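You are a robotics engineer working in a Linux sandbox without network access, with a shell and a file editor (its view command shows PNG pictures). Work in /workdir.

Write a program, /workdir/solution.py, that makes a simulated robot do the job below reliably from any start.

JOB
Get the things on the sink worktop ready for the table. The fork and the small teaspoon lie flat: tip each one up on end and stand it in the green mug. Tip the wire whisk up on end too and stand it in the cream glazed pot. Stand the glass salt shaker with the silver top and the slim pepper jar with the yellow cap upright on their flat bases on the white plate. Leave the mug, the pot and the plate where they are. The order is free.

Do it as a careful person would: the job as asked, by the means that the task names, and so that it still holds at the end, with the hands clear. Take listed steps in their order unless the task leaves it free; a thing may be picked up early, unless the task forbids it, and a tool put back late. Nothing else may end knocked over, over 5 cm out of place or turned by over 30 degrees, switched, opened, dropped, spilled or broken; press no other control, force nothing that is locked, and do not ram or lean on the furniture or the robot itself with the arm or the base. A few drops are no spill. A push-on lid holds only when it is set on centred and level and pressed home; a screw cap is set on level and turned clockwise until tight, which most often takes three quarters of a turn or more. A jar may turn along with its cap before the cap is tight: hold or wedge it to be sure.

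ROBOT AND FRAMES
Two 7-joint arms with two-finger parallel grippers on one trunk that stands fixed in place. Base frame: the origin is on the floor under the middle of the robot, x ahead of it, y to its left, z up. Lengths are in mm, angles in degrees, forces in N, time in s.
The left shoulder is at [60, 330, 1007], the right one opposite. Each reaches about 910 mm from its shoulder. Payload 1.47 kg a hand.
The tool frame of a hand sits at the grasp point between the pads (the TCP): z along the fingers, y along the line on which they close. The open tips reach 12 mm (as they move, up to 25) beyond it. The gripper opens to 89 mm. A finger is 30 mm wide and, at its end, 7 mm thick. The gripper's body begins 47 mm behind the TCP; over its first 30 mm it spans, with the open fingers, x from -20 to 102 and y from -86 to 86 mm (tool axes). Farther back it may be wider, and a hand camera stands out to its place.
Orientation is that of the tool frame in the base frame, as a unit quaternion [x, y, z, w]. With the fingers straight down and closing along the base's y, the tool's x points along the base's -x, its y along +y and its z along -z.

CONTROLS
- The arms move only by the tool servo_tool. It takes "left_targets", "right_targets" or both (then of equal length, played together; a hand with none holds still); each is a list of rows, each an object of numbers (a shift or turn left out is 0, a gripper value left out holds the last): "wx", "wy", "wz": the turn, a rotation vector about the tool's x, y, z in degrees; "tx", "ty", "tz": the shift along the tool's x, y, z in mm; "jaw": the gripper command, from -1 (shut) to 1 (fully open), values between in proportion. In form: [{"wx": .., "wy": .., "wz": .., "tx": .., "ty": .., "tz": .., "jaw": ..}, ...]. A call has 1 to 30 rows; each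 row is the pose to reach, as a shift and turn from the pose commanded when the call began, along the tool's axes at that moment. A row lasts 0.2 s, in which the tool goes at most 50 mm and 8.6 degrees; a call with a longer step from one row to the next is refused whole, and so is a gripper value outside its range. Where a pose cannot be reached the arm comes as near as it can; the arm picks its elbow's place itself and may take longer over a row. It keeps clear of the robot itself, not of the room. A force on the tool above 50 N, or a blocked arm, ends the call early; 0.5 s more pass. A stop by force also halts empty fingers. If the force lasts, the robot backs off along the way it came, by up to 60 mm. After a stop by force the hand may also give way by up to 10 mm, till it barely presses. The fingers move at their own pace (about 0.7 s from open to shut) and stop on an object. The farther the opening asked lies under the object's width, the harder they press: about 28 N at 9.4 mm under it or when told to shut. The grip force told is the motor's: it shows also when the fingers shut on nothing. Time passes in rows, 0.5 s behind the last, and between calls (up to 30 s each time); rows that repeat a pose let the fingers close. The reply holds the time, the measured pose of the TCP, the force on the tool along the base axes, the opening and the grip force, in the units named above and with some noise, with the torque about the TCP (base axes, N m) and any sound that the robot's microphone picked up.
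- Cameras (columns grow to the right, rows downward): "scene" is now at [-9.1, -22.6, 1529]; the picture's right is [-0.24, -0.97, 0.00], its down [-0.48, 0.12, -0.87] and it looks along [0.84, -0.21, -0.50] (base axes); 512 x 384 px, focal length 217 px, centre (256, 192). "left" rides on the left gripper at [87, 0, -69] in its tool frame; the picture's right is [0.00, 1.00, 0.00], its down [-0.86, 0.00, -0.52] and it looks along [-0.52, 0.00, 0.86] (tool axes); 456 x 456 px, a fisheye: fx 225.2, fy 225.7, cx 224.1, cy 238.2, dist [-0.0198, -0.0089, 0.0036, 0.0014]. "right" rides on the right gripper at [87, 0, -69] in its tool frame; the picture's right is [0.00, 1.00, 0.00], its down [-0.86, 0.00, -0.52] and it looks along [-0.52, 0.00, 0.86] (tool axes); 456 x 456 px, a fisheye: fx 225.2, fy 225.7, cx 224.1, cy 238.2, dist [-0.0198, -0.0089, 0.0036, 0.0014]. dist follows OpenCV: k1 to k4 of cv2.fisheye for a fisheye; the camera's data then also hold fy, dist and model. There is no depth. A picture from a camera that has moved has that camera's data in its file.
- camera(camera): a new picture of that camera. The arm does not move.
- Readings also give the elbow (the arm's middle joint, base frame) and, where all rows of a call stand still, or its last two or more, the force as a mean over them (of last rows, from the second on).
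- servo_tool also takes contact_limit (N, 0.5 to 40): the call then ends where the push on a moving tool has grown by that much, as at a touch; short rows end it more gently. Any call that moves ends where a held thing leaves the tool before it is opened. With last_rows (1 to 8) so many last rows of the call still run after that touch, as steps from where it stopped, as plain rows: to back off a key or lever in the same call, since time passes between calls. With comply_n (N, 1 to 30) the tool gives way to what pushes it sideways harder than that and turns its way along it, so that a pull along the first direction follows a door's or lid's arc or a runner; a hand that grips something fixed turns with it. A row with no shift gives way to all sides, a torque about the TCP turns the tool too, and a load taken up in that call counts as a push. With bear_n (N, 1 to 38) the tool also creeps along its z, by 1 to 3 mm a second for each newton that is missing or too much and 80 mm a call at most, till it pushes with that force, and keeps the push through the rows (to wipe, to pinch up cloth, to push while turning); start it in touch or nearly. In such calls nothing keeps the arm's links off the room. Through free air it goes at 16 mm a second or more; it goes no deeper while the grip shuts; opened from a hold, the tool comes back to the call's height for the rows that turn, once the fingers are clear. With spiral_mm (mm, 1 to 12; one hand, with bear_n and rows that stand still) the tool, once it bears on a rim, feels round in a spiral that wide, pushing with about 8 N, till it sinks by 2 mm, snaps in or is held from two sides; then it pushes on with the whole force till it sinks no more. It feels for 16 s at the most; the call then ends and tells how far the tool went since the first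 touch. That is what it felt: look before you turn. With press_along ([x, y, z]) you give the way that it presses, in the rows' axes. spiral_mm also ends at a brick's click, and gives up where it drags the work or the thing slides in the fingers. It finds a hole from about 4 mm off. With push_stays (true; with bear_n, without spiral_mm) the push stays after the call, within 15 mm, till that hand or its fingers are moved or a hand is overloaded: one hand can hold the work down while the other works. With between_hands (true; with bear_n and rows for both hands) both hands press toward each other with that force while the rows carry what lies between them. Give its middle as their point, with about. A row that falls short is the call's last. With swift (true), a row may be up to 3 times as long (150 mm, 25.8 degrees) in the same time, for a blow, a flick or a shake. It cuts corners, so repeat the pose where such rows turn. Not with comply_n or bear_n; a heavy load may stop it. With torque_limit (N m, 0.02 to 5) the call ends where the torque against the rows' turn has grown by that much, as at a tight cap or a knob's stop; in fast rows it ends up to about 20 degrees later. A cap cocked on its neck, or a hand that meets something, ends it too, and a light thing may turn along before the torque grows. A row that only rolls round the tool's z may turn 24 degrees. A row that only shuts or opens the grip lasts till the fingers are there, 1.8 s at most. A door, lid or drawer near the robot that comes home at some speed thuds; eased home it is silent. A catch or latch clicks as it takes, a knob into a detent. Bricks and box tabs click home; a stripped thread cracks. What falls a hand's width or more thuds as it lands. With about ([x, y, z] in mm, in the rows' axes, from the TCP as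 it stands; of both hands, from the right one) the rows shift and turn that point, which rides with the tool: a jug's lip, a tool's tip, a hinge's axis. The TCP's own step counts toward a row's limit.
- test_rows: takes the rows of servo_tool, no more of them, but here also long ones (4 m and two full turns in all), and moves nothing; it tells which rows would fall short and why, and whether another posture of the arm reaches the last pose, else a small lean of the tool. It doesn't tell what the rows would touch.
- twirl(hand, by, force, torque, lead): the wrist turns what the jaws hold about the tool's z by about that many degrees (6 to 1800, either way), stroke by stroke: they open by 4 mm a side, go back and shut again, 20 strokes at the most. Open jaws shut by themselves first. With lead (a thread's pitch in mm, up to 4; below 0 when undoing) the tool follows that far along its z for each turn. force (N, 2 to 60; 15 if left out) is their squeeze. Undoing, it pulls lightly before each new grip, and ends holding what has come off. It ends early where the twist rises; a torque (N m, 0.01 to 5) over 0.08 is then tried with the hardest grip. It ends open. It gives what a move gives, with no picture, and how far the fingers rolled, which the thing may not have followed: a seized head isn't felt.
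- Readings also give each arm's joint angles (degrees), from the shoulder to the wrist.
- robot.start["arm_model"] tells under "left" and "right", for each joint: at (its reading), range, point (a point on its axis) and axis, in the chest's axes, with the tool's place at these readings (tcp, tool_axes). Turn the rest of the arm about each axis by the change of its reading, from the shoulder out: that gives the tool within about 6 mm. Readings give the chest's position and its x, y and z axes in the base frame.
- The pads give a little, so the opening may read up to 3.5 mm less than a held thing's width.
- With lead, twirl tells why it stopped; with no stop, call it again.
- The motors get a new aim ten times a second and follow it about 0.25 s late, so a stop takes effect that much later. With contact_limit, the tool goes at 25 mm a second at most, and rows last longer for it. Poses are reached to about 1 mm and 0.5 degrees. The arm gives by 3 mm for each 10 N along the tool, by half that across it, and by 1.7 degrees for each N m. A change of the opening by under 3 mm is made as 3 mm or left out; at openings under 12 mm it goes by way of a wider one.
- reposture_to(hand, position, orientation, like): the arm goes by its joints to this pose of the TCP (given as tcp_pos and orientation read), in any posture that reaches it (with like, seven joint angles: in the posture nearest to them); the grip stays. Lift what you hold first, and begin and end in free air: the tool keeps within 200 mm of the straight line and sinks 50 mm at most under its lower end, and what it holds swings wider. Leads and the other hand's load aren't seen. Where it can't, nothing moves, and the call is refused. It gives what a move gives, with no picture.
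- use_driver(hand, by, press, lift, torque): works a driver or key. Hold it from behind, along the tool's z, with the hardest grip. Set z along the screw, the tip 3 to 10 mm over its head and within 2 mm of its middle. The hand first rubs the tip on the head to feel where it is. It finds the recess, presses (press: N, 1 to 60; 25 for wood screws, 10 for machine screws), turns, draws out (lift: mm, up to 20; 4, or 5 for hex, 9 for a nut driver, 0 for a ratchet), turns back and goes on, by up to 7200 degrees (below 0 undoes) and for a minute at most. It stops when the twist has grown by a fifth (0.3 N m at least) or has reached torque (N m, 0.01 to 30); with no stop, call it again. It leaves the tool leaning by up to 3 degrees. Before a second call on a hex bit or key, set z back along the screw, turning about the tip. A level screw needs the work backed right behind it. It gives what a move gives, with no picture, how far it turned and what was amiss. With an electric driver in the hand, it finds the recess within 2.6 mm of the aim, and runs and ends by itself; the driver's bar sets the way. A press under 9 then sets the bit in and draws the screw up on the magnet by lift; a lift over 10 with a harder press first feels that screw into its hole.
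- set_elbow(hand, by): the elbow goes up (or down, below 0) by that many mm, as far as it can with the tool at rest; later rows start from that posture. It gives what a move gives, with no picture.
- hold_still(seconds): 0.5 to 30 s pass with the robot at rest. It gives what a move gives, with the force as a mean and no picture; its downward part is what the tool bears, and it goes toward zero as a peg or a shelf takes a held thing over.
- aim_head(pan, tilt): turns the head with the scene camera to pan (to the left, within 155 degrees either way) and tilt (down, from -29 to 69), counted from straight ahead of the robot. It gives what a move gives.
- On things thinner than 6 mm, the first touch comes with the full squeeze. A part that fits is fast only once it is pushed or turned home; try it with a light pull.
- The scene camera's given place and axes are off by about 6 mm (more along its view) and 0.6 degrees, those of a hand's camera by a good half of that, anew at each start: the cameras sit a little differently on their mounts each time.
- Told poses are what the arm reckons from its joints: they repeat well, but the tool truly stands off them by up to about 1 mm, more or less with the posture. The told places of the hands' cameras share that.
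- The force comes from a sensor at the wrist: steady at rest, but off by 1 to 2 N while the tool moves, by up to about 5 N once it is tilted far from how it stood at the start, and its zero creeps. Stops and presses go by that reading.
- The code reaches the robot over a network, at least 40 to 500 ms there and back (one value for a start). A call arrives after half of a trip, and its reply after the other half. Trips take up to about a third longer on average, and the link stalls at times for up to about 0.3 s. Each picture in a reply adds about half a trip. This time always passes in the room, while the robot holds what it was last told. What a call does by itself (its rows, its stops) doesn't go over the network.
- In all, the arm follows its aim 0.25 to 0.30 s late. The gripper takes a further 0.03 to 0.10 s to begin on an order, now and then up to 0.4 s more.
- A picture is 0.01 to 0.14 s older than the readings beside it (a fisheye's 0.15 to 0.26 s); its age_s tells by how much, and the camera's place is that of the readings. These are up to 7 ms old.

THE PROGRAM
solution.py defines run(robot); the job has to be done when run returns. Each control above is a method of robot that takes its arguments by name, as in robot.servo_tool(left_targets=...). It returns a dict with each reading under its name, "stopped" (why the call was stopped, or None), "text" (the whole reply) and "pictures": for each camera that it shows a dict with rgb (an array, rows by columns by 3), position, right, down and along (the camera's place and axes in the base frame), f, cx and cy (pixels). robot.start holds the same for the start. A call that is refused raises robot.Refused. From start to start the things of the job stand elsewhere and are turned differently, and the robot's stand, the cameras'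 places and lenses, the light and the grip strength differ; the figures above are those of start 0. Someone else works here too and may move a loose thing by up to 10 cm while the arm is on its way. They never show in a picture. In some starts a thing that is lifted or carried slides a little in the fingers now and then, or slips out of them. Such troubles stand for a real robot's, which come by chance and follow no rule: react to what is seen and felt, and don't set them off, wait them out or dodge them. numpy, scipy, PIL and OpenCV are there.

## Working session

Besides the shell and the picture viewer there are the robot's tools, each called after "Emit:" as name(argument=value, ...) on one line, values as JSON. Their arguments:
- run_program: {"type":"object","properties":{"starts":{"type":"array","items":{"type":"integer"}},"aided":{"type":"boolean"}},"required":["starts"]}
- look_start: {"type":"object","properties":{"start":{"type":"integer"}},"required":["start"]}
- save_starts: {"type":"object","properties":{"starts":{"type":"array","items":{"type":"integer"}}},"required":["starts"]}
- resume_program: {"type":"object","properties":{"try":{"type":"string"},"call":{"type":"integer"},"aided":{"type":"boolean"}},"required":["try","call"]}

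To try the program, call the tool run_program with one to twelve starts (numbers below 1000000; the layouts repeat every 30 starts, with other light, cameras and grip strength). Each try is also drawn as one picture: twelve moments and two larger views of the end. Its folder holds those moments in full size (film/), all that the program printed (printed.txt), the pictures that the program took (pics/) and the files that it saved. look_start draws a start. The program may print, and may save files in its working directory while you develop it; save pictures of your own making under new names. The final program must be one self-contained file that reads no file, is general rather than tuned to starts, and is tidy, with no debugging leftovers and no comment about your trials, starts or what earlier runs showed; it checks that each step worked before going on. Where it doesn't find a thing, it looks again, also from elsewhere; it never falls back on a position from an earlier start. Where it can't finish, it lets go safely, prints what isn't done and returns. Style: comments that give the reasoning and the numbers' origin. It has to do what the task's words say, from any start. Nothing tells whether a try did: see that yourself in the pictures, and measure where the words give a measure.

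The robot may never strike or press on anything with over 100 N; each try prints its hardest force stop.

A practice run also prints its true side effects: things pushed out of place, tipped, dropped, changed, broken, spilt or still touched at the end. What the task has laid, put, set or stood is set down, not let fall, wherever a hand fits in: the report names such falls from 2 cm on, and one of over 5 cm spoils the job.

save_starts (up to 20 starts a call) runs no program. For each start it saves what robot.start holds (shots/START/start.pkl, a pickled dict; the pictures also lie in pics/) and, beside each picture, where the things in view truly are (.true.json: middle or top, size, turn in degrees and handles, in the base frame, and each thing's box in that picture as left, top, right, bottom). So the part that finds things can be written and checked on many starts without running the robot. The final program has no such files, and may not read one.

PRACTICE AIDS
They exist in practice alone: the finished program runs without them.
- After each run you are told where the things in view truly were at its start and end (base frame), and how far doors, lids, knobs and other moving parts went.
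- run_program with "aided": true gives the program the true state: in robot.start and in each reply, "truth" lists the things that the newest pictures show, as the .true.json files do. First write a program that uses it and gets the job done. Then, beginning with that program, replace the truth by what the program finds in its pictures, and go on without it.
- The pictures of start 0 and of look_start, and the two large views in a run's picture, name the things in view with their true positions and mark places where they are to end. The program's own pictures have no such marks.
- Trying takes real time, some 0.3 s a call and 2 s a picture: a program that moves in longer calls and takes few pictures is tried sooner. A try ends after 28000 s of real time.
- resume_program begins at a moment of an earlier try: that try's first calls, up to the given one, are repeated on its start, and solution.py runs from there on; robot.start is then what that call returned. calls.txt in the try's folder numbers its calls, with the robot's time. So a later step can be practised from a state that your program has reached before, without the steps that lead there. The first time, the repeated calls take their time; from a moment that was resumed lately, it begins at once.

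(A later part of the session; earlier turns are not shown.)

Emit:
run_program(starts=[333,337,338,341,342,343,344,345,346,347,348,349], aided=true)

```text
start 333: the program ran to its end; ended at 469 s after 294 calls; force stops 0; side effects: none; picture: runs/027_start333/film.png
truly, at the start (base frame, mm): teaspoon middle [477.0, -5.0, 917.0], turned 95.0 degrees; enamel mug middle [514.0, 255.0, 950.0], turned 44.0 degrees; fork middle [535.0, -110.0, 921.0], turned -90.0 degrees; whisk middle [600.0, -110.0, 937.0], turned -90.0 degrees; glazed plant pot middle [807.0, 236.0, 1017.0], turned 115.0 degrees; spice jar middle [827.0, -261.0, 960.0], turned -62.0 degrees; side plate top [817.0, -59.0, 916.0], turned -170.0 degrees; salt shaker middle [734.0, -259.0, 954.0], turned 67.0 degrees
truly, at the end (base frame, mm): teaspoon middle [514.0, 214.0, 980.0], turned 99.0 degrees; enamel mug middle [514.0, 256.0, 950.0], turned 45.0 degrees; fork middle [528.0, 267.0, 987.0], turned -138.0 degrees; whisk middle [765.0, 225.0, 1042.0], turned -120.0 degrees; glazed plant pot middle [754.0, 210.0, 1017.0], turned 103.0 degrees; spice jar middle [788.0, -58.0, 966.0], turned -46.0 degrees; salt shaker middle [847.0, -57.0, 960.0], turned 77.0 degrees
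truly, parts that move: tap spout turns from 0 (shut) to 60 (open) degrees: 0 at the start, 0 to 0 on the way, 0 at the end; tap lever turns from 0 (shut) to 40 (open) degrees: -0 at the start, -0 to -0 on the way, -0 at the end; sink unit cupboard door turns from 0 (shut) to 94 (open) degrees: 0 at the start, 0 to 0 on the way, 0 at the end
END clock 468.8 real 847 cpu 103

start 337: the program ran to its end; ended at 522 s after 285 calls; force stops 0; side effects: none; picture: runs/027_start337/film.png
truly, at the start (base frame, mm): teaspoon middle [415.0, 152.0, 917.0], turned -31.0 degrees; enamel mug middle [810.0, 104.0, 950.0], turned 131.0 degrees; fork middle [446.0, 50.0, 921.0], turned 11.0 degrees; whisk middle [540.0, -47.0, 937.0], turned 180.0 degrees; glazed plant pot middle [861.0, -185.0, 1017.0], turned -35.0 degrees; spice jar middle [435.0, -405.0, 960.0], turned -79.0 degrees; side plate top [590.0, -237.0, 916.0], turned 90.0 degrees; salt shaker middle [386.0, -157.0, 954.0], turned -40.0 degrees; lid middle [435.0, -405.0, 1004.0], turned -79.0 degrees
truly, at the end (base frame, mm): enamel mug middle [810.0, 104.0, 950.0], turned 132.0 degrees; whisk middle [840.0, -181.0, 1042.0], turned -44.0 degrees; glazed plant pot middle [861.0, -185.0, 1017.0], turned -35.0 degrees; spice jar middle [570.0, -215.0, 966.0], turned -49.0 degrees; side plate top [590.0, -237.0, 916.0], turned 90.0 degrees; salt shaker middle [613.0, -259.0, 960.0], turned -16.0 degrees
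END clock 521.4 real 918 cpu 97

start 338: the program ran to its end; ended at 663 s after 347 calls; force stops 0; side effects: none; picture: runs/027_start338/film.png
truly, at the start (base frame, mm): teaspoon middle [540.0, 171.0, 917.0], turned -180.0 degrees; enamel mug middle [771.0, 107.0, 950.0], turned 164.0 degrees; fork middle [540.0, 116.0, 921.0], turned -180.0 degrees; whisk middle [488.0, 45.0, 937.0], turned -5.0 degrees; glazed plant pot middle [836.0, -180.0, 1017.0], turned -100.0 degrees; spice jar middle [426.0, -113.0, 960.0], turned -55.0 degrees; side plate top [590.0, -139.0, 916.0], turned 90.0 degrees; salt shaker middle [421.0, -203.0, 954.0], turned 40.0 degrees; lid middle [426.0, -113.0, 1004.0], turned -55.0 degrees
truly, at the end (base frame, mm): teaspoon middle [800.0, 98.0, 966.0], turned -166.0 degrees; enamel mug middle [771.0, 107.0, 950.0], turned 163.0 degrees; fork middle [819.0, 110.0, 989.0], turned 179.0 degrees; whisk middle [815.0, -188.0, 1040.0], turned 0.0 degrees; glazed plant pot middle [836.0, -180.0, 1017.0], turned -100.0 degrees; spice jar middle [560.0, -138.0, 966.0], turned -75.0 degrees; side plate top [590.0, -139.0, 916.0], turned 90.0 degrees; salt shaker middle [620.0, -138.0, 960.0], turned 55.0 degrees
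truly, parts that move: sink unit cupboard door turns from 0 (shut) to 94 (open) degrees: 0 at the start, 0 to 0 on the way, 0 at the end
Not sure: the teaspoon was let go in the mug, but is not to be made out there.
END clock 663.0 real 1143 cpu 127

start 341: the program ran to its end; ended at 731 s after 381 calls; force stops 0; side effects: none; picture: runs/027_start341/film.png
truly, at the start (base frame, mm): teaspoon middle [601.0, 140.0, 917.0], turned -86.0 degrees; enamel mug middle [887.0, 66.0, 950.0], turned -168.0 degrees; fork middle [540.0, 35.0, 921.0], turned -180.0 degrees; whisk middle [540.0, -30.0, 937.0], turned -180.0 degrees; glazed plant pot middle [858.0, -158.0, 1017.0], turned -111.0 degrees; spice jar middle [398.0, -392.0, 960.0], turned -55.0 degrees; side plate top [560.0, -204.0, 916.0], turned 73.0 degrees; salt shaker middle [400.0, 93.0, 954.0], turned 12.0 degrees; lid middle [398.0, -392.0, 1004.0], turned -55.0 degrees
truly, at the end (base frame, mm): teaspoon middle [921.0, 76.0, 967.0], turned -118.0 degrees; enamel mug middle [888.0, 67.0, 950.0], turned -168.0 degrees; fork middle [918.0, 99.0, 987.0], turned -125.0 degrees; whisk middle [833.0, -158.0, 1036.0], turned 0.0 degrees; glazed plant pot middle [858.0, -158.0, 1017.0], turned -111.0 degrees; spice jar middle [530.0, -205.0, 966.0], turned -9.0 degrees; side plate top [560.0, -204.0, 916.0], turned 73.0 degrees; salt shaker middle [591.0, -204.0, 960.0], turned -63.0 degrees
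truly, parts that move: sink unit cupboard door turns from 0 (shut) to 94 (open) degrees: 0 at the start, 0 to 0 on the way, 0 at the end
  STOP stopped in row 8 (left hand): the held thing left the tool; the commanded pose is now the measured one
the fork slipped out
  STOP stopped in row 7 (left hand): the held thing left the tool; the commanded pose is now the measured one
the fork slipped out
END clock 730.9 real 1251 cpu 143

start 342: the program ran to its end; ended at 502 s after 269 calls; force stops 0; side effects: none; picture: runs/027_start342/film.png
truly, at the start (base frame, mm): teaspoon middle [587.0, 111.0, 917.0], turned 46.0 degrees; enamel mug middle [902.0, 42.0, 950.0], turned -62.0 degrees; fork middle [540.0, -7.0, 921.0], turned -180.0 degrees; whisk middle [540.0, -72.0, 937.0], turned -180.0 degrees; glazed plant pot middle [878.0, -187.0, 1017.0], turned 74.0 degrees; spice jar middle [381.0, -248.0, 960.0], turned -11.0 degrees; side plate top [611.0, -229.0, 916.0], turned -90.0 degrees; salt shaker middle [492.0, 73.0, 954.0], turned -99.0 degrees; lid middle [381.0, -248.0, 1004.0], turned -11.0 degrees
truly, at the end (base frame, mm): enamel mug middle [902.0, 42.0, 950.0], turned -62.0 degrees; fork middle [853.0, 58.0, 1011.0], turned 13.0 degrees; whisk middle [858.0, -178.0, 1041.0], turned 6.0 degrees; glazed plant pot middle [878.0, -187.0, 1017.0], turned 74.0 degrees; spice jar middle [581.0, -228.0, 966.0], turned 4.0 degrees; side plate top [611.0, -229.0, 916.0], turned -90.0 degrees; salt shaker middle [643.0, -229.0, 960.0], turned -150.0 degrees
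truly, parts that move: sink unit cupboard door turns from 0 (shut) to 94 (open) degrees: 0 at the start, 0 to 0 on the way, 0 at the end
END clock 501.4 real 913 cpu 93

start 343: the program ran to its end; ended at 559 s after 300 calls; force stops 0; side effects: none; picture: runs/027_start343/film.png
truly, at the start (base frame, mm): teaspoon middle [531.0, 144.0, 917.0], turned -166.0 degrees; enamel mug middle [866.0, 105.0, 950.0], turned -167.0 degrees; fork middle [619.0, 85.0, 921.0], turned -180.0 degrees; whisk middle [619.0, 20.0, 937.0], turned 180.0 degrees; glazed plant pot middle [909.0, -120.0, 1017.0], turned 90.0 degrees; spice jar middle [425.0, -310.0, 960.0], turned -77.0 degrees; side plate top [671.0, -147.0, 916.0], turned -3.0 degrees; salt shaker middle [383.0, -64.0, 954.0], turned 46.0 degrees; lid middle [425.0, -310.0, 1004.0], turned -77.0 degrees
truly, at the end (base frame, mm): teaspoon middle [914.0, 101.0, 978.0], turned 163.0 degrees; enamel mug middle [867.0, 105.0, 950.0], turned -167.0 degrees; fork middle [913.0, 114.0, 987.0], turned -170.0 degrees; whisk middle [882.0, -117.0, 1034.0], turned -10.0 degrees; glazed plant pot middle [909.0, -120.0, 1017.0], turned 90.0 degrees; spice jar middle [651.0, -126.0, 966.0], turned -52.0 degrees; side plate top [671.0, -147.0, 916.0], turned -3.0 degrees; salt shaker middle [694.0, -168.0, 960.0], turned 35.0 degrees
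truly, parts that move: sink unit cupboard door turns from 0 (shut) to 94 (open) degrees: 0 at the start, 0 to 0 on the way, 0 at the end
END clock 558.9 real 987 cpu 104

start 344: the program ran to its end; ended at 608 s after 369 calls; force stops 0; side effects: none; picture: runs/027_start344/film.png
truly, at the start (base frame, mm): teaspoon middle [514.0, 143.0, 917.0], turned 147.0 degrees; enamel mug middle [812.0, 60.0, 950.0], turned -72.0 degrees; fork middle [540.0, 22.0, 921.0], turned -180.0 degrees; whisk middle [540.0, -43.0, 937.0], turned 180.0 degrees; glazed plant pot middle [891.0, -158.0, 1017.0], turned 73.0 degrees; spice jar middle [446.0, -296.0, 960.0], turned -55.0 degrees; side plate top [623.0, -330.0, 916.0], turned 89.0 degrees; salt shaker middle [450.0, -132.0, 954.0], turned 25.0 degrees; lid middle [446.0, -296.0, 1004.0], turned -55.0 degrees
truly, at the end (base frame, mm): teaspoon middle [830.0, 49.0, 977.0], turned 135.0 degrees; enamel mug middle [812.0, 60.0, 950.0], turned -72.0 degrees; fork middle [838.0, 61.0, 986.0], turned 153.0 degrees; whisk middle [868.0, -144.0, 1035.0], turned -30.0 degrees; glazed plant pot middle [891.0, -158.0, 1017.0], turned 73.0 degrees; spice jar middle [602.0, -309.0, 966.0], turned -75.0 degrees; side plate top [623.0, -330.0, 916.0], turned 89.0 degrees; salt shaker middle [645.0, -353.0, 960.0], turned 30.0 degrees
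truly, parts that move: sink unit cupboard door turns from 0 (shut) to 94 (open) degrees: 0 at the start, 0 to 0 on the way, 0 at the end
the pot has been moved
the whisk is taken back
the pot has been moved
the whisk is taken back
END clock 608.0 real 1061 cpu 118

start 345: the program ran to its end; ended at 474 s after 289 calls; force stops 0; side effects: none; picture: runs/027_start345/film.png
truly, at the start (base frame, mm): teaspoon middle [352.0, 128.0, 917.0], turned 106.0 degrees; enamel mug middle [864.0, 58.0, 950.0], turned -126.0 degrees; fork middle [542.0, 51.0, 921.0], turned -1.0 degrees; whisk middle [490.0, -19.0, 937.0], turned -180.0 degrees; glazed plant pot middle [824.0, -182.0, 1017.0], turned -125.0 degrees; spice jar middle [347.0, -358.0, 960.0], turned -161.0 degrees; side plate top [532.0, -263.0, 916.0], turned -13.0 degrees; salt shaker middle [338.0, -144.0, 954.0], turned -151.0 degrees; lid middle [347.0, -358.0, 1004.0], turned -161.0 degrees
truly, at the end (base frame, mm): teaspoon middle [885.0, 68.0, 966.0], turned 153.0 degrees; enamel mug middle [864.0, 58.0, 950.0], turned -126.0 degrees; whisk middle [803.0, -184.0, 1043.0], turned -29.0 degrees; glazed plant pot middle [824.0, -182.0, 1017.0], turned -125.0 degrees; spice jar middle [512.0, -241.0, 966.0], turned -151.0 degrees; side plate top [532.0, -263.0, 916.0], turned -13.0 degrees; salt shaker middle [554.0, -285.0, 960.0], turned -131.0 degrees
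truly, parts that move: sink unit cupboard door turns from 0 (shut) to 94 (open) degrees: 0 at the start, 0 to 0 on the way, 0 at the end; tap spout turns from 0 (shut) to 60 (open) degrees: 0 at the start, 0 to 0 on the way, 0 at the end
END clock 474.5 real 871 cpu 100

start 346: the program ran to its end; ended at 630 s after 319 calls; force stops 0; side effects: none; picture: runs/027_start346/film.png
truly, at the start (base frame, mm): teaspoon middle [448.0, 133.0, 917.0], turned 179.0 degrees; enamel mug middle [838.0, 48.0, 950.0], turned 13.0 degrees; fork middle [501.0, 85.0, 921.0], turned -180.0 degrees; whisk middle [596.0, -7.0, 937.0], turned 179.0 degrees; glazed plant pot middle [827.0, -273.0, 1017.0], turned 140.0 degrees; spice jar middle [396.0, -347.0, 960.0], turned -26.0 degrees; side plate top [553.0, -196.0, 916.0], turned 178.0 degrees; salt shaker middle [384.0, -223.0, 954.0], turned 31.0 degrees; lid middle [396.0, -347.0, 1004.0], turned -26.0 degrees
truly, at the end (base frame, mm): teaspoon middle [845.0, 60.0, 971.0], turned 162.0 degrees; enamel mug middle [838.0, 48.0, 950.0], turned 13.0 degrees; fork middle [856.0, 39.0, 987.0], turned 174.0 degrees; whisk middle [820.0, -256.0, 1041.0], turned -75.0 degrees; glazed plant pot middle [827.0, -273.0, 1017.0], turned 139.0 degrees; spice jar middle [523.0, -195.0, 966.0], turned 14.0 degrees; side plate top [553.0, -196.0, 916.0], turned 178.0 degrees; salt shaker middle [584.0, -196.0, 960.0], turned 71.0 degrees
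truly, parts that move: sink unit cupboard door turns from 0 (shut) to 94 (open) degrees: 0 at the start, 0 to 0 on the way, 0 at the end; tap spout turns from 0 (shut) to 60 (open) degrees: 0 at the start, 0 to 0 on the way, 0 at the end; tap lever turns from 0 (shut) to 40 (open) degrees: -0 at the start, -0 to -0 on the way, -0 at the end
END clock 629.7 real 1089 cpu 118

start 347: the program ran to its end; ended at 541 s after 320 calls; force stops 0; side effects: none; picture: runs/027_start347/film.png
truly, at the start (base frame, mm): teaspoon middle [540.0, 176.0, 917.0], turned -180.0 degrees; enamel mug middle [891.0, 101.0, 950.0], turned -15.0 degrees; fork middle [650.0, 128.0, 921.0], turned -1.0 degrees; whisk middle [540.0, 56.0, 937.0], turned 180.0 degrees; glazed plant pot middle [875.0, -157.0, 1017.0], turned -143.0 degrees; spice jar middle [646.0, -89.0, 960.0], turned -95.0 degrees; side plate top [509.0, -308.0, 916.0], turned -155.0 degrees; salt shaker middle [386.0, -83.0, 954.0], turned 111.0 degrees
truly, at the end (base frame, mm): teaspoon middle [907.0, 103.0, 973.0], turned -149.0 degrees; enamel mug middle [895.0, 100.0, 950.0], turned -13.0 degrees; fork middle [883.0, 69.0, 989.0], turned 108.0 degrees; whisk middle [809.0, -195.0, 1042.0], turned -36.0 degrees; glazed plant pot middle [827.0, -200.0, 1017.0], turned -143.0 degrees; spice jar middle [489.0, -289.0, 966.0], turned -115.0 degrees; side plate top [509.0, -308.0, 916.0], turned -155.0 degrees; salt shaker middle [530.0, -328.0, 960.0], turned 56.0 degrees
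truly, parts that move: sink unit cupboard door turns from 0 (shut) to 94 (open) degrees: 0 at the start, 0 to 0 on the way, 0 at the end
END clock 540.5 real 992 cpu 114

start 348: the program ran to its end; ended at 505 s after 300 calls; force stops 0; side effects: none; picture: runs/027_start348/film.png
truly, at the start (base frame, mm): teaspoon middle [645.0, 140.0, 917.0], turned -16.0 degrees; enamel mug middle [889.0, 79.0, 950.0], turned 89.0 degrees; fork middle [490.0, 46.0, 921.0], turned -180.0 degrees; whisk middle [440.0, -11.0, 937.0], turned 179.0 degrees; glazed plant pot middle [848.0, -156.0, 1017.0], turned 8.0 degrees; spice jar middle [338.0, -94.0, 960.0], turned -174.0 degrees; side plate top [588.0, -199.0, 916.0], turned 18.0 degrees; salt shaker middle [364.0, -292.0, 954.0], turned 10.0 degrees; lid middle [338.0, -94.0, 1004.0], turned -174.0 degrees
truly, at the end (base frame, mm): enamel mug middle [889.0, 79.0, 950.0], turned 89.0 degrees; fork middle [846.0, 56.0, 1010.0], turned 12.0 degrees; whisk middle [828.0, -157.0, 1043.0], turned -28.0 degrees; glazed plant pot middle [848.0, -156.0, 1017.0], turned 8.0 degrees; spice jar middle [557.0, -199.0, 966.0], turned -150.0 degrees; side plate top [588.0, -199.0, 916.0], turned 18.0 degrees; salt shaker middle [618.0, -198.0, 960.0], turned 40.0 degrees
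truly, parts that move: sink unit cupboard door turns from 0 (shut) to 94 (open) degrees: 0 at the start, 0 to 0 on the way, 0 at the end; tap spout turns from 0 (shut) to 60 (open) degrees: 0 at the start, 0 to 0 on the way, 0 at the end
the whisk is not where it was
END clock 504.6 real 923 cpu 100

start 349: the program ran to its end; ended at 472 s after 278 calls; force stops 0; side effects: none; picture: runs/027_start349/film.png
truly, at the start (base frame, mm): teaspoon middle [647.0, 159.0, 917.0], turned 5.0 degrees; enamel mug middle [858.0, 94.0, 950.0], turned 173.0 degrees; fork middle [540.0, 114.0, 921.0], turned -180.0 degrees; whisk middle [540.0, 49.0, 937.0], turned -180.0 degrees; glazed plant pot middle [857.0, -223.0, 1017.0], turned 9.0 degrees; spice jar middle [457.0, -307.0, 960.0], turned -64.0 degrees; side plate top [615.0, -169.0, 916.0], turned 178.0 degrees; salt shaker middle [398.0, 128.0, 954.0], turned -130.0 degrees; lid middle [457.0, -307.0, 1004.0], turned -64.0 degrees
truly, at the end (base frame, mm): teaspoon middle [901.0, 75.0, 977.0], turned 147.0 degrees; enamel mug middle [859.0, 95.0, 950.0], turned 173.0 degrees; fork middle [905.0, 102.0, 986.0], turned -167.0 degrees; whisk middle [831.0, -213.0, 1034.0], turned -17.0 degrees; glazed plant pot middle [857.0, -223.0, 1017.0], turned 9.0 degrees; spice jar middle [584.0, -170.0, 966.0], turned -34.0 degrees; side plate top [615.0, -169.0, 916.0], turned 178.0 degrees; salt shaker middle [646.0, -169.0, 960.0], turned -169.0 degrees
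truly, parts that move: sink unit cupboard door turns from 0 (shut) to 94 (open) degrees: 0 at the start, 0 to 0 on the way, 0 at the end
END clock 472.3 real 855 cpu 91
```

```bash
cd /workdir; ls; ls runs | tail -15; wc -l src/*; cat dev/lg.sh
```

```text
dev
old
pics
runs
shots
solution.py
src
start0
026_start338
026_start339
026_start340
027_start333
027_start337
027_start338
027_start341
027_start342
027_start343
027_start344
027_start345
027_start346
027_start347
027_start348
027_start349
   100 src/00_head.py
   126 src/10_arm.py
   139 src/20_things.py
   157 src/30_room.py
   119 src/40_rig.py
   464 src/50_plan.py
    32 src/55_views.py
    95 src/60_see.py
   144 src/65_match.py
   264 src/70_find.py
   383 src/80_job.py
  2023 total
#!/bin/bash
# lg.sh run from to : compact log between picture numbers
grep -v 'watch\|moved .* False\|withdrawn' /workdir/runs/$1/full.txt | awk -v a=$2 -v b=$3 '/^  \[/{n=substr($1,2)+0; if(n>=a&&n<=b) printf "%s %s%s ",$1,substr($2,1,1),substr($3,1,2); next} n>=a&&n<=b{print}' | sed 's/  */ /g; s/\. / /g; s/\.\]/]/g; s/\[ /[/g; s/array(//g; s/[()'"'"']//g' | cut -c1-${4:-150}
```

```bash
cd /workdir; for s in 342 348; do echo == $s; cat runs/027_start$s/printed.txt | tail -60; done
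```

```text
== 342
END clock 501.4 real 913 cpu 93

== 348
the whisk is not where it was
END clock 504.6 real 923 cpu 100
```

```bash
cd /workdir; cat src/00_head.py src/10_arm.py src/20_things.py
```

```text
"""Stand fork and teaspoon in the mug, the whisk in the pot, and salt and pepper on the plate.

Everything is in the base frame, in mm and (unless named otherwise) radians.
"""
from functools import cached_property

import cv2
import numpy as np
from scipy.optimize import minimize
from scipy.spatial.transform import Rotation, Slerp
from scipy.special import expit

HANDS = ("left", "right")
EX, EY, EZ = np.eye(3)
TOP = 910.0       # height of the worktop, a standard kitchen height; each pick confirms it by touch
OPEN = 89.0       # the jaws' full opening


# --------------------------------------------------------------------------- small geometry

def unit(v):
    v = np.asarray(v, float)
    return v / np.maximum(np.linalg.norm(v, axis=-1, keepdims=True), 1e-9)


def turn(axis, angle):
    """Rotation matrices about one unit axis, for an array of angles."""
    k = np.cross(np.eye(3), axis)
    a = np.asarray(angle, float)[..., None, None]
    return np.eye(3) + np.sin(a) * k + (1 - np.cos(a)) * (k @ k)


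def apply(rot, v):
    return (rot @ np.asarray(v, float)[..., None])[..., 0]


def inverse(rot):
    return np.swapaxes(rot, -1, -2)


def pose(pos, rot):
    """4x4 poses from (arrays of) positions and rotation matrices."""
    pos, rot = np.asarray(pos, float), np.asarray(rot, float)
    out = np.zeros(np.broadcast_shapes(pos.shape[:-1], rot.shape[:-2]) + (4, 4))
    out[..., :3, :3], out[..., :3, 3], out[..., 3, 3] = rot, pos, 1
    return out


def shifted(frame, by):
    return pose(frame[..., :3, 3] + by, frame[..., :3, :3])


def carried(frame, points):
    """Points (n, 3) given in a frame (or in an array of frames), in base coordinates."""
    return points @ inverse(frame[..., :3, :3]) + frame[..., None, :3, 3]


def gap_between(a, b):
    """How far two poses lie apart: (mm, degrees)."""
    angle = Rotation.from_matrix(a[:3, :3].T @ b[:3, :3]).magnitude()
    return np.linalg.norm(a[:3, 3] - b[:3, 3]), np.degrees(angle)


def row_lengths(tools, step):
    """The steps between poses (..., n, 4, 4), in servo rows of `step` mm or 7 degrees (8.6 are allowed)."""
    shift = np.linalg.norm(np.diff(tools[..., :3, 3], axis=-2), axis=-1)
    cos = ((tools[..., 1:, :3, :3] * tools[..., :-1, :3, :3]).sum((-1, -2)) - 1) / 2
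    return np.maximum(shift / step, np.degrees(np.arccos(np.clip(cos, -1, 1))) / 7)


def as_rows(tools, step):
    """Evenly spaced poses, one for each servo row, along the way through `tools`; the first is left out."""
    tools = np.asarray(tools)
    at = np.r_[0, np.cumsum(row_lengths(tools, step) + 1e-6)]
    t = np.linspace(0, at[-1], int(at[-1]) + 2)[1:]
    rot = Slerp(at, Rotation.from_matrix(tools[:, :3, :3]))(t).as_matrix()
    return pose(np.stack([np.interp(t, at, tools[:, k, 3]) for k in range(3)], -1), rot)


def heading(angle):
    angle = np.asarray(angle, float)
    return np.stack([np.cos(angle), np.sin(angle), 0 * angle], -1)


def ramp(x):
    """Rises smoothly from 0 at x = 0 to 1 at x = 1."""
    x = np.clip(x, 0, 1)
    return x * x * (3 - 2 * x)


def grid(*axes):
    """All combinations of the given values, one flat array for each."""
    return [a.ravel() for a in np.meshgrid(*axes, indexing="ij")]


def hand_turn(yaw, tilt):
    """Fingers tilted from straight down toward the heading yaw; the camera trails at tilt 0."""
    return turn(EZ, yaw) @ turn(EY, np.pi - np.asarray(tilt, float))


# --------------------------------------------------------------------------- the arms

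# Balls that enclose an arm standing straight up, measured in side views of the robot:
# link, then x, y (outward) and z from the shoulder, then radius. The links zigzag well off their axes.
ARM_BALLS = np.array([
    (1, 0, -75, 55, 58), (1, 0, -75, 110, 60), (1, 0, -5, 110, 58),
    (2, 0, 0, 170, 52), (2, 15, -10, 230, 52), (2, 52, -25, 293, 52), (2, 52, 20, 293, 50),
    (3, 52, 68, 293, 50), (3, 15, 78, 340, 48), (3, -22, 70, 388, 54), (3, -25, 5, 388, 56),
    (3, -25, 0, 445, 54), (4, -25, 0, 500, 54), (4, -25, 25, 555, 52), (4, -25, 45, 600, 46),
    (4, -25, 42, 636, 48), (5, -25, -22, 636, 48), (5, -65, -15, 636, 50), (5, -101, 0, 640, 52),
    (5, -101, 0, 690, 52)], float)
# The gripper's body and camera in the tool frame: x, y, z, radius.
BODY_BALLS = np.array([(0, 0, -150, 52), (0, 12, -114, 50), (0, -12, -114, 50), (0, 22, -73, 27),
                       (0, -22, -73, 27), (88, 0, -82, 28), (58, 0, -105, 18)], float)
# Joint ranges used, in degrees. They stay inside the true ones, since the servo swings the elbow
# far round when a joint nears its end; joint 4 is straight at 23 degrees.
JOINT_RANGE = np.radians([(-150, 150), (-60, 100), (-160, 160), (35, 155), (-163, 163), (-82, 155), (-165, 165)])


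def tip_reach(width):
    """How far the tips stand beyond the TCP: a parabola through 12 mm when open and 25 at the most."""
    return 25.1 - (width - 20.0) ** 2 / 370.0


def hand_balls(width):
    """Balls round the gripper at an opening: fingers 30 mm wide, 7 mm thick at the tip, then flaring."""
    y, z = width / 2, tip_reach(width)
    finger = np.array([(-11, y + 3.5, z - 4, 4), (0, y + 3.5, z - 4, 4), (11, y + 3.5, z - 4, 4),
                       (-8, y + 3.5, z - 16, 7), (8, y + 3.5, z - 16, 7), (-8, y + 5, z - 30, 8),
                       (8, y + 5, z - 30, 8), (0, y + 14, z - 48, 18), (0, 45 + 0.19 * width, -62, 25)])
    return np.vstack([BODY_BALLS, finger, finger * [1, -1, 1, 1]])


class Arm:
    """Kinematics of one arm, from the model that the robot tells."""

    def __init__(self, start, hand):
        model = start["arm_model"][hand]
        chest = pose(start["chest position"], np.array(start["chest axes"]).T)
        self.side = 1 if hand == "left" else -1
        self.points = carried(chest, np.array(model["point"]))
        self.axes = unit(np.array(model["axis"]) @ chest[:3, :3].T)
        tool = chest @ pose(model["tcp"], Rotation.from_matrix(np.array(model["tool_axes"]).T).as_matrix())
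        # Restate the model at all joints zero, where the axes lie along z and y in turn.
        links = self.links(-np.radians(model["at"]))
        self.points = np.array([carried(f, p[None])[0] for f, p in zip(links, self.points)])
        self.axes = np.array([f[:3, :3] @ a for f, a in zip(links, self.axes)])
        self.tool = links[6] @ tool
        self.shoulder = self.points[0]
        self.home = np.radians(start[hand + "_joint angles"])

    def links(self, q):
        frames, frame = [], np.eye(4)
        for i in range(7):
            rot = turn(self.axes[i], q[..., i])
            frame = frame @ pose(self.points[i] - rot @ self.points[i], rot)
            frames.append(frame)
        return frames

    def forward(self, q):
        return self.links(q)[6] @ self.tool

    def balls(self, q):
        """Centres of ARM_BALLS, and the tool's pose."""
        links = self.links(q)
        local = self.shoulder + ARM_BALLS[:, 1:4] * [1, self.side, 1]
        parts = [carried(links[k], local[ARM_BALLS[:, 0] == k]) for k in range(1, 6)]
        return np.concatenate(parts, -2), links[6] @ self.tool

    def solve(self, tools, step=5.0):
        """All postures for tool poses (n, 4, 4), with joint 7 tried every `step` degrees.

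        With joint 7 given, the wrist's centre is known, and the rest follows in closed form.
        Returns the index of the pose for each posture, and the postures.
        """
        sign = np.sign(self.axes[:, 1] + self.axes[:, 2])
        upper, fore = self.points[3] - self.shoulder, self.points[4] - self.points[3]
        index, t7 = grid(np.arange(len(tools)), np.radians(np.arange(-160, 161, step)))
        r6 = tools[index, :3, :3] @ self.tool[:3, :3].T @ turn(EZ, -t7)
        wrist = tools[index, :3, 3] - r6 @ (self.tool[:3, 3] - self.points[4]) - self.shoulder
        cos = ((wrist ** 2).sum(-1) - upper @ upper - fore @ fore) / (2 * np.linalg.norm(upper) * np.linalg.norm(fore))
        t4 = np.arctan2(upper[0], upper[2]) - np.arctan2(fore[0], fore[2]) + np.arccos(np.clip(cos, -1, 1))
        v, w = turn(EY, -t4) @ upper + fore, apply(inverse(r6), wrist)
        keep = (t4 > JOINT_RANGE[3, 0]) & (np.abs(w[:, 1]) < np.abs(v[:, 0]))
        index, t7, r6, t4, v, w = (a[keep] for a in (index, t7, r6, t4, v, w))
        found = []
        roll = np.arcsin(-w[:, 1] / v[:, 0])
        for t5 in (roll, np.pi - roll):
            t6 = np.arctan2(v[:, 0] * np.cos(t5), v[:, 2]) - np.arctan2(w[:, 0], w[:, 2])
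            r3 = r6 @ turn(EY, -t6) @ turn(EZ, -t5) @ turn(EY, -t4)
            t1, t3 = np.arctan2(r3[:, 1, 2], r3[:, 0, 2]), np.arctan2(r3[:, 2, 1], -r3[:, 2, 0])
            t2 = np.arccos(np.clip(r3[:, 2, 2], -1, 1))
            found.append(np.stack([t1, t2, t3, t4, t5, t6, t7], -1))
            found.append(np.stack([t1 + np.pi, -t2, t3 + np.pi, t4, t5, t6, t7], -1))
        q = (np.concatenate(found) * sign + np.pi) % (2 * np.pi) - np.pi
        keep = joint_room(q) > 0
        return np.tile(index, 4)[keep], q[keep]

    def follow(self, q, tools):
        """The postures that the servo takes along tool poses (..., n, 4, 4): it moves the joints as little as it can.

        Also returns whether the way stays within the arm's reach and the joint ranges.
        """
        q = np.broadcast_to(q, tools.shape[:-3] + (7,))
        least_room = np.minimum(joint_room(q), 0) - np.radians(3)
        path = []
        for goal in np.moveaxis(tools, -3, 0):
            for _ in range(2):
                links = np.stack(self.links(q), -3)
                now = links[..., 6, :, :] @ self.tool
                twist = np.cross(now[..., :3, :3], goal[..., :3, :3], axis=-2).sum(-1) / 2
                error = np.concatenate([(goal - now)[..., :3, 3] / 300, twist], -1)
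                axes = apply(links[..., :3, :3], self.axes)
                lever = now[..., None, :3, 3] - apply(links[..., :3, :3], self.points) - links[..., :3, 3]
                jac = np.concatenate([np.cross(axes, lever) / 300, axes], -1)
                q = q + (jac @ np.linalg.solve(inverse(jac) @ jac + 1e-4 * np.eye(6), error[..., None]))[..., 0]
            path.append(q)
        path = np.stack(path, -2)
        short = np.linalg.norm((self.forward(path) - tools)[..., :3, 3], axis=-1).max(-1)
        return path, (short < 2) & (joint_room(path).min(-1) > least_room)


def joint_room(q):
    return np.minimum(q - JOINT_RANGE[:, 0], JOINT_RANGE[:, 1] - q).min(-1)


# --------------------------------------------------------------------------- the things

def lying(xy, yaw, z=TOP):
    """The frame of a thing that lies flat with its foot toward yaw."""
    xy = np.asarray(xy, float)
    return pose(np.concatenate([xy, z + 0 * xy[..., :1]], -1), turn(EZ, yaw))


def erect(item, yaw):
    """Rotations that stand a thing on its foot; what was its upper side then looks away from yaw."""
    return turn(EZ, np.asarray(yaw) + np.pi) @ turn(EY, np.arctan2(-item.up[0], item.up[2]))


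def standing(item, xy, yaw=0.0, z=TOP):
    """The frame of a shaker that stands on its base at xy."""
    xy, rot = np.asarray(xy, float), erect(item, yaw)
    return pose(np.concatenate([xy, z + 0 * xy[..., :1]], -1) - apply(rot, item.foot), rot)


def propped(item, supports):
    """The frame of a piece of cutlery that rests on three points: an x, and a side from -1 to 1, for each."""
    x, side = np.array(supports, float).T
    a, b, c = item.centre_line(x) + (side * item.half_width(x))[:, None] * EY
    up = np.cross(b - a, c - a)
    up = unit(up * (up @ (item.centre_line(-40) - a)))     # the handle lies above their plane
    along = unit(EX - up[0] * up)
    return pose((1.5 - up @ a) * EZ, [along, np.cross(up, along), up])     # the sheet is 3 mm thick


def posture_of(thing, frame):
    """Which of its ways of resting a frame comes nearest to."""
    return max(thing.postures, key=lambda posture: posture[2, :3] @ frame[2, :3])


def is_upright(thing, frame):
    return (frame[:3, :3] @ thing.up)[2] > 0.5


def foot_of(item, frame):
    return carried(frame, item.foot[None])[..., 0, :]


def stray(thing, a, b):
    """How far a thing's ends lie apart in two frames (or arrays of them)."""
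    ends = np.zeros((1, 3)) if thing in VESSELS else thing.centre_line(thing.ends)
    return np.linalg.norm(carried(a, ends) - carried(b, ends), axis=-1).max(-1)


class Vessel:
    """Mug, pot or plate: round, with its outer and inner radius, its rim's and its floor's height."""

    up, postures = EZ, [np.eye(4)]

    def __init__(self, name, outer, inner, rim, floor):
        self.name, self.outer, self.inner, self.rim, self.floor = name, outer, inner, TOP + rim, TOP + floor


class Item:
    """A loose thing, described as it lies: x runs to the end that will be its foot, z is up.

    The profile's rows are x, half the width there, and the height of the centre line. `grips` and `tilts`
    say where and how it is held to put it in its place; each group in `spare` serves to move it elsewhere.
    Flat cutlery names its `supports` for each other way in which it can rest: face down, or on an edge.
    """

    def __init__(self, name, vessel, profile, grips, tilts, spare, supports=()):
        self.name, self.vessel, self.grips, self.tilts, self.spare = name, vessel, grips, tilts, spare
        self.round, self.stands = not supports, vessel is PLATE
        self.profile = np.array(profile, float)
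        self.ends = self.profile[[0, -1], 0]
        # The line on which it stands runs from the foot to the point 80 mm up, where it meets a mug's rim.
        self.foot = self.centre_line(self.ends[1])
        self.up = unit(self.centre_line(self.ends[1] - 80) - self.foot)
        inset = np.maximum(self.half_width(self.ends), 6)
        x = np.linspace(self.ends[0] + inset[0], self.ends[1] - inset[1], int(np.ptp(self.ends) / 22) + 2)
        self.balls = np.c_[self.centre_line(x), np.maximum(self.half_width(x), 6)]
        # The frames in which it can rest at the origin, the usual one first.
        self.postures = [standing(self, (0, 0), z=0)] * self.stands + [np.eye(4)]
        self.postures += [propped(self, three) for three in supports]

    def half_width(self, x):
        return np.interp(x, self.profile[:, 0], self.profile[:, 1])

    def thickness(self, places):
        """The most that the pads find between them at these places."""
        return 2 * self.half_width(np.add.outer(places, [-12, 0, 12])).max()

    def centre_line(self, x):
        x = np.asarray(x, float)
        return np.stack([x, 0 * x, np.interp(x, self.profile[:, 0], self.profile[:, 2])], -1)

    def skin(self):
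        """Points on its surface: rings round a round thing, the middle and the edges of a flat one."""
        x, angle = np.linspace(*self.ends, 40), np.arange(8 if self.round else 3) * np.pi / (4 if self.round else 2)
        ring = np.stack([0 * angle, np.cos(angle), np.sin(angle) * self.round], -1)
        return (self.centre_line(x)[:, None] + self.half_width(x)[:, None, None] * ring).reshape(-1, 3)

    def rods(self, frame):
        """The thing as an obstacle: a rod for its upper half, and one for each half of the rest."""
        cuts = np.interp([0, 0.55, 0.75, 1], [0, 1], self.ends)
        rods = []
        for a, b in zip(cuts[:-1], cuts[1:]):
            radius = self.half_width(np.linspace(a, b, 6)).max()
            inset = 0.4 * radius
            ends = carried(frame, self.centre_line([a + inset, b - inset]))
            rods.append(np.r_[ends.ravel(), radius])
        return rods


# All sizes were measured in close pictures from above and from the side.
MUG = Vessel("mug", outer=43, inner=39, rim=80, floor=5)
POT = Vessel("pot", outer=107, inner=84, rim=215, floor=10)
PLATE = Vessel("plate", outer=101, inner=58, rim=20, floor=6)
# Cutlery and whisk go in head first, held near the handle's end, so the hand stays above the rim.
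SPOON = Item("teaspoon", MUG,
             [(-70, 3, 1.5), (-66, 4.5, 1.5), (-45, 4, 2), (-20, 3.2, 7), (10, 2.2, 13), (24, 2.2, 13), (28, 5, 12),
              (35, 11, 11), (48, 14, 10), (60, 11.5, 10), (67, 6, 10), (70, 0, 10)],
             grips=(-32, -38), tilts=(0, 8, -8), spare=[(8, -8, -30, -55), (48,)],
             supports=[[(24, 1), (24, -1), (70, 0)]])
FORK = Item("fork", MUG,
            [(-97, 3, 3), (-92, 5.5, 2), (-60, 5, 4), (-20, 3.3, 9), (5, 2.5, 13), (15, 3.5, 12), (25, 8, 10),
             (33, 11.5, 7), (50, 12.3, 2), (65, 12, 2), (80, 11.6, 10), (97, 11, 22)],
            grips=(-30, -45, -60), tilts=(0, 12, 24, -12), spare=[(-5, -35, -60, -85), (45, 75)],
            supports=[[(-97, 0), (97, 1), (97, -1)], [(-92, 1), (50, 1), (97, 1)], [(-92, -1), (50, -1), (97, -1)]])
WHISK = Item("whisk", POT,
             [(-145, 4, 9.5), (-134, 4, 10), (-133, 10.3, 10), (-19, 10.3, 17.6), (-18, 4, 17.7), (10, 8, 19.5),
              (40, 17, 21.5), (70, 24, 23.5), (95, 27, 25), (120, 24, 26.7), (138, 13, 28), (145, 0, 28.4)],
             grips=(-108, -118, -98), tilts=(0, 12, 24, 36, -12, -24), spare=[(-45, -80, -115, -28), (95,)])
SALT = Item("salt shaker", PLATE,
            [(-44, 5, 17), (-40, 11, 17), (-34, 15, 17.5), (-22, 15, 18), (-10, 17.5, 18.5), (20, 20, 20), (44, 21, 21)],
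            grips=(-12,), tilts=(15, 30, 45, 60, 0), spare=[(0, -12)])
PEPPER = Item("pepper jar", PLATE,
              [(-52, 19.5, 21.5), (-34, 19.5, 21.5), (-33, 17, 21.5), (-28, 17, 21.5), (-22, 21.5, 21.5), (51, 21.5, 21.5)],
              grips=(-12,), tilts=(15, 30, 45, 60, 0), spare=[(0, 25, -20)])
ITEMS = (SPOON, FORK, WHISK, SALT, PEPPER)
VESSELS = (MUG, POT, PLATE)
BY_SIZE = (POT, MUG, PLATE, PEPPER, WHISK, SALT, FORK, SPOON)
```

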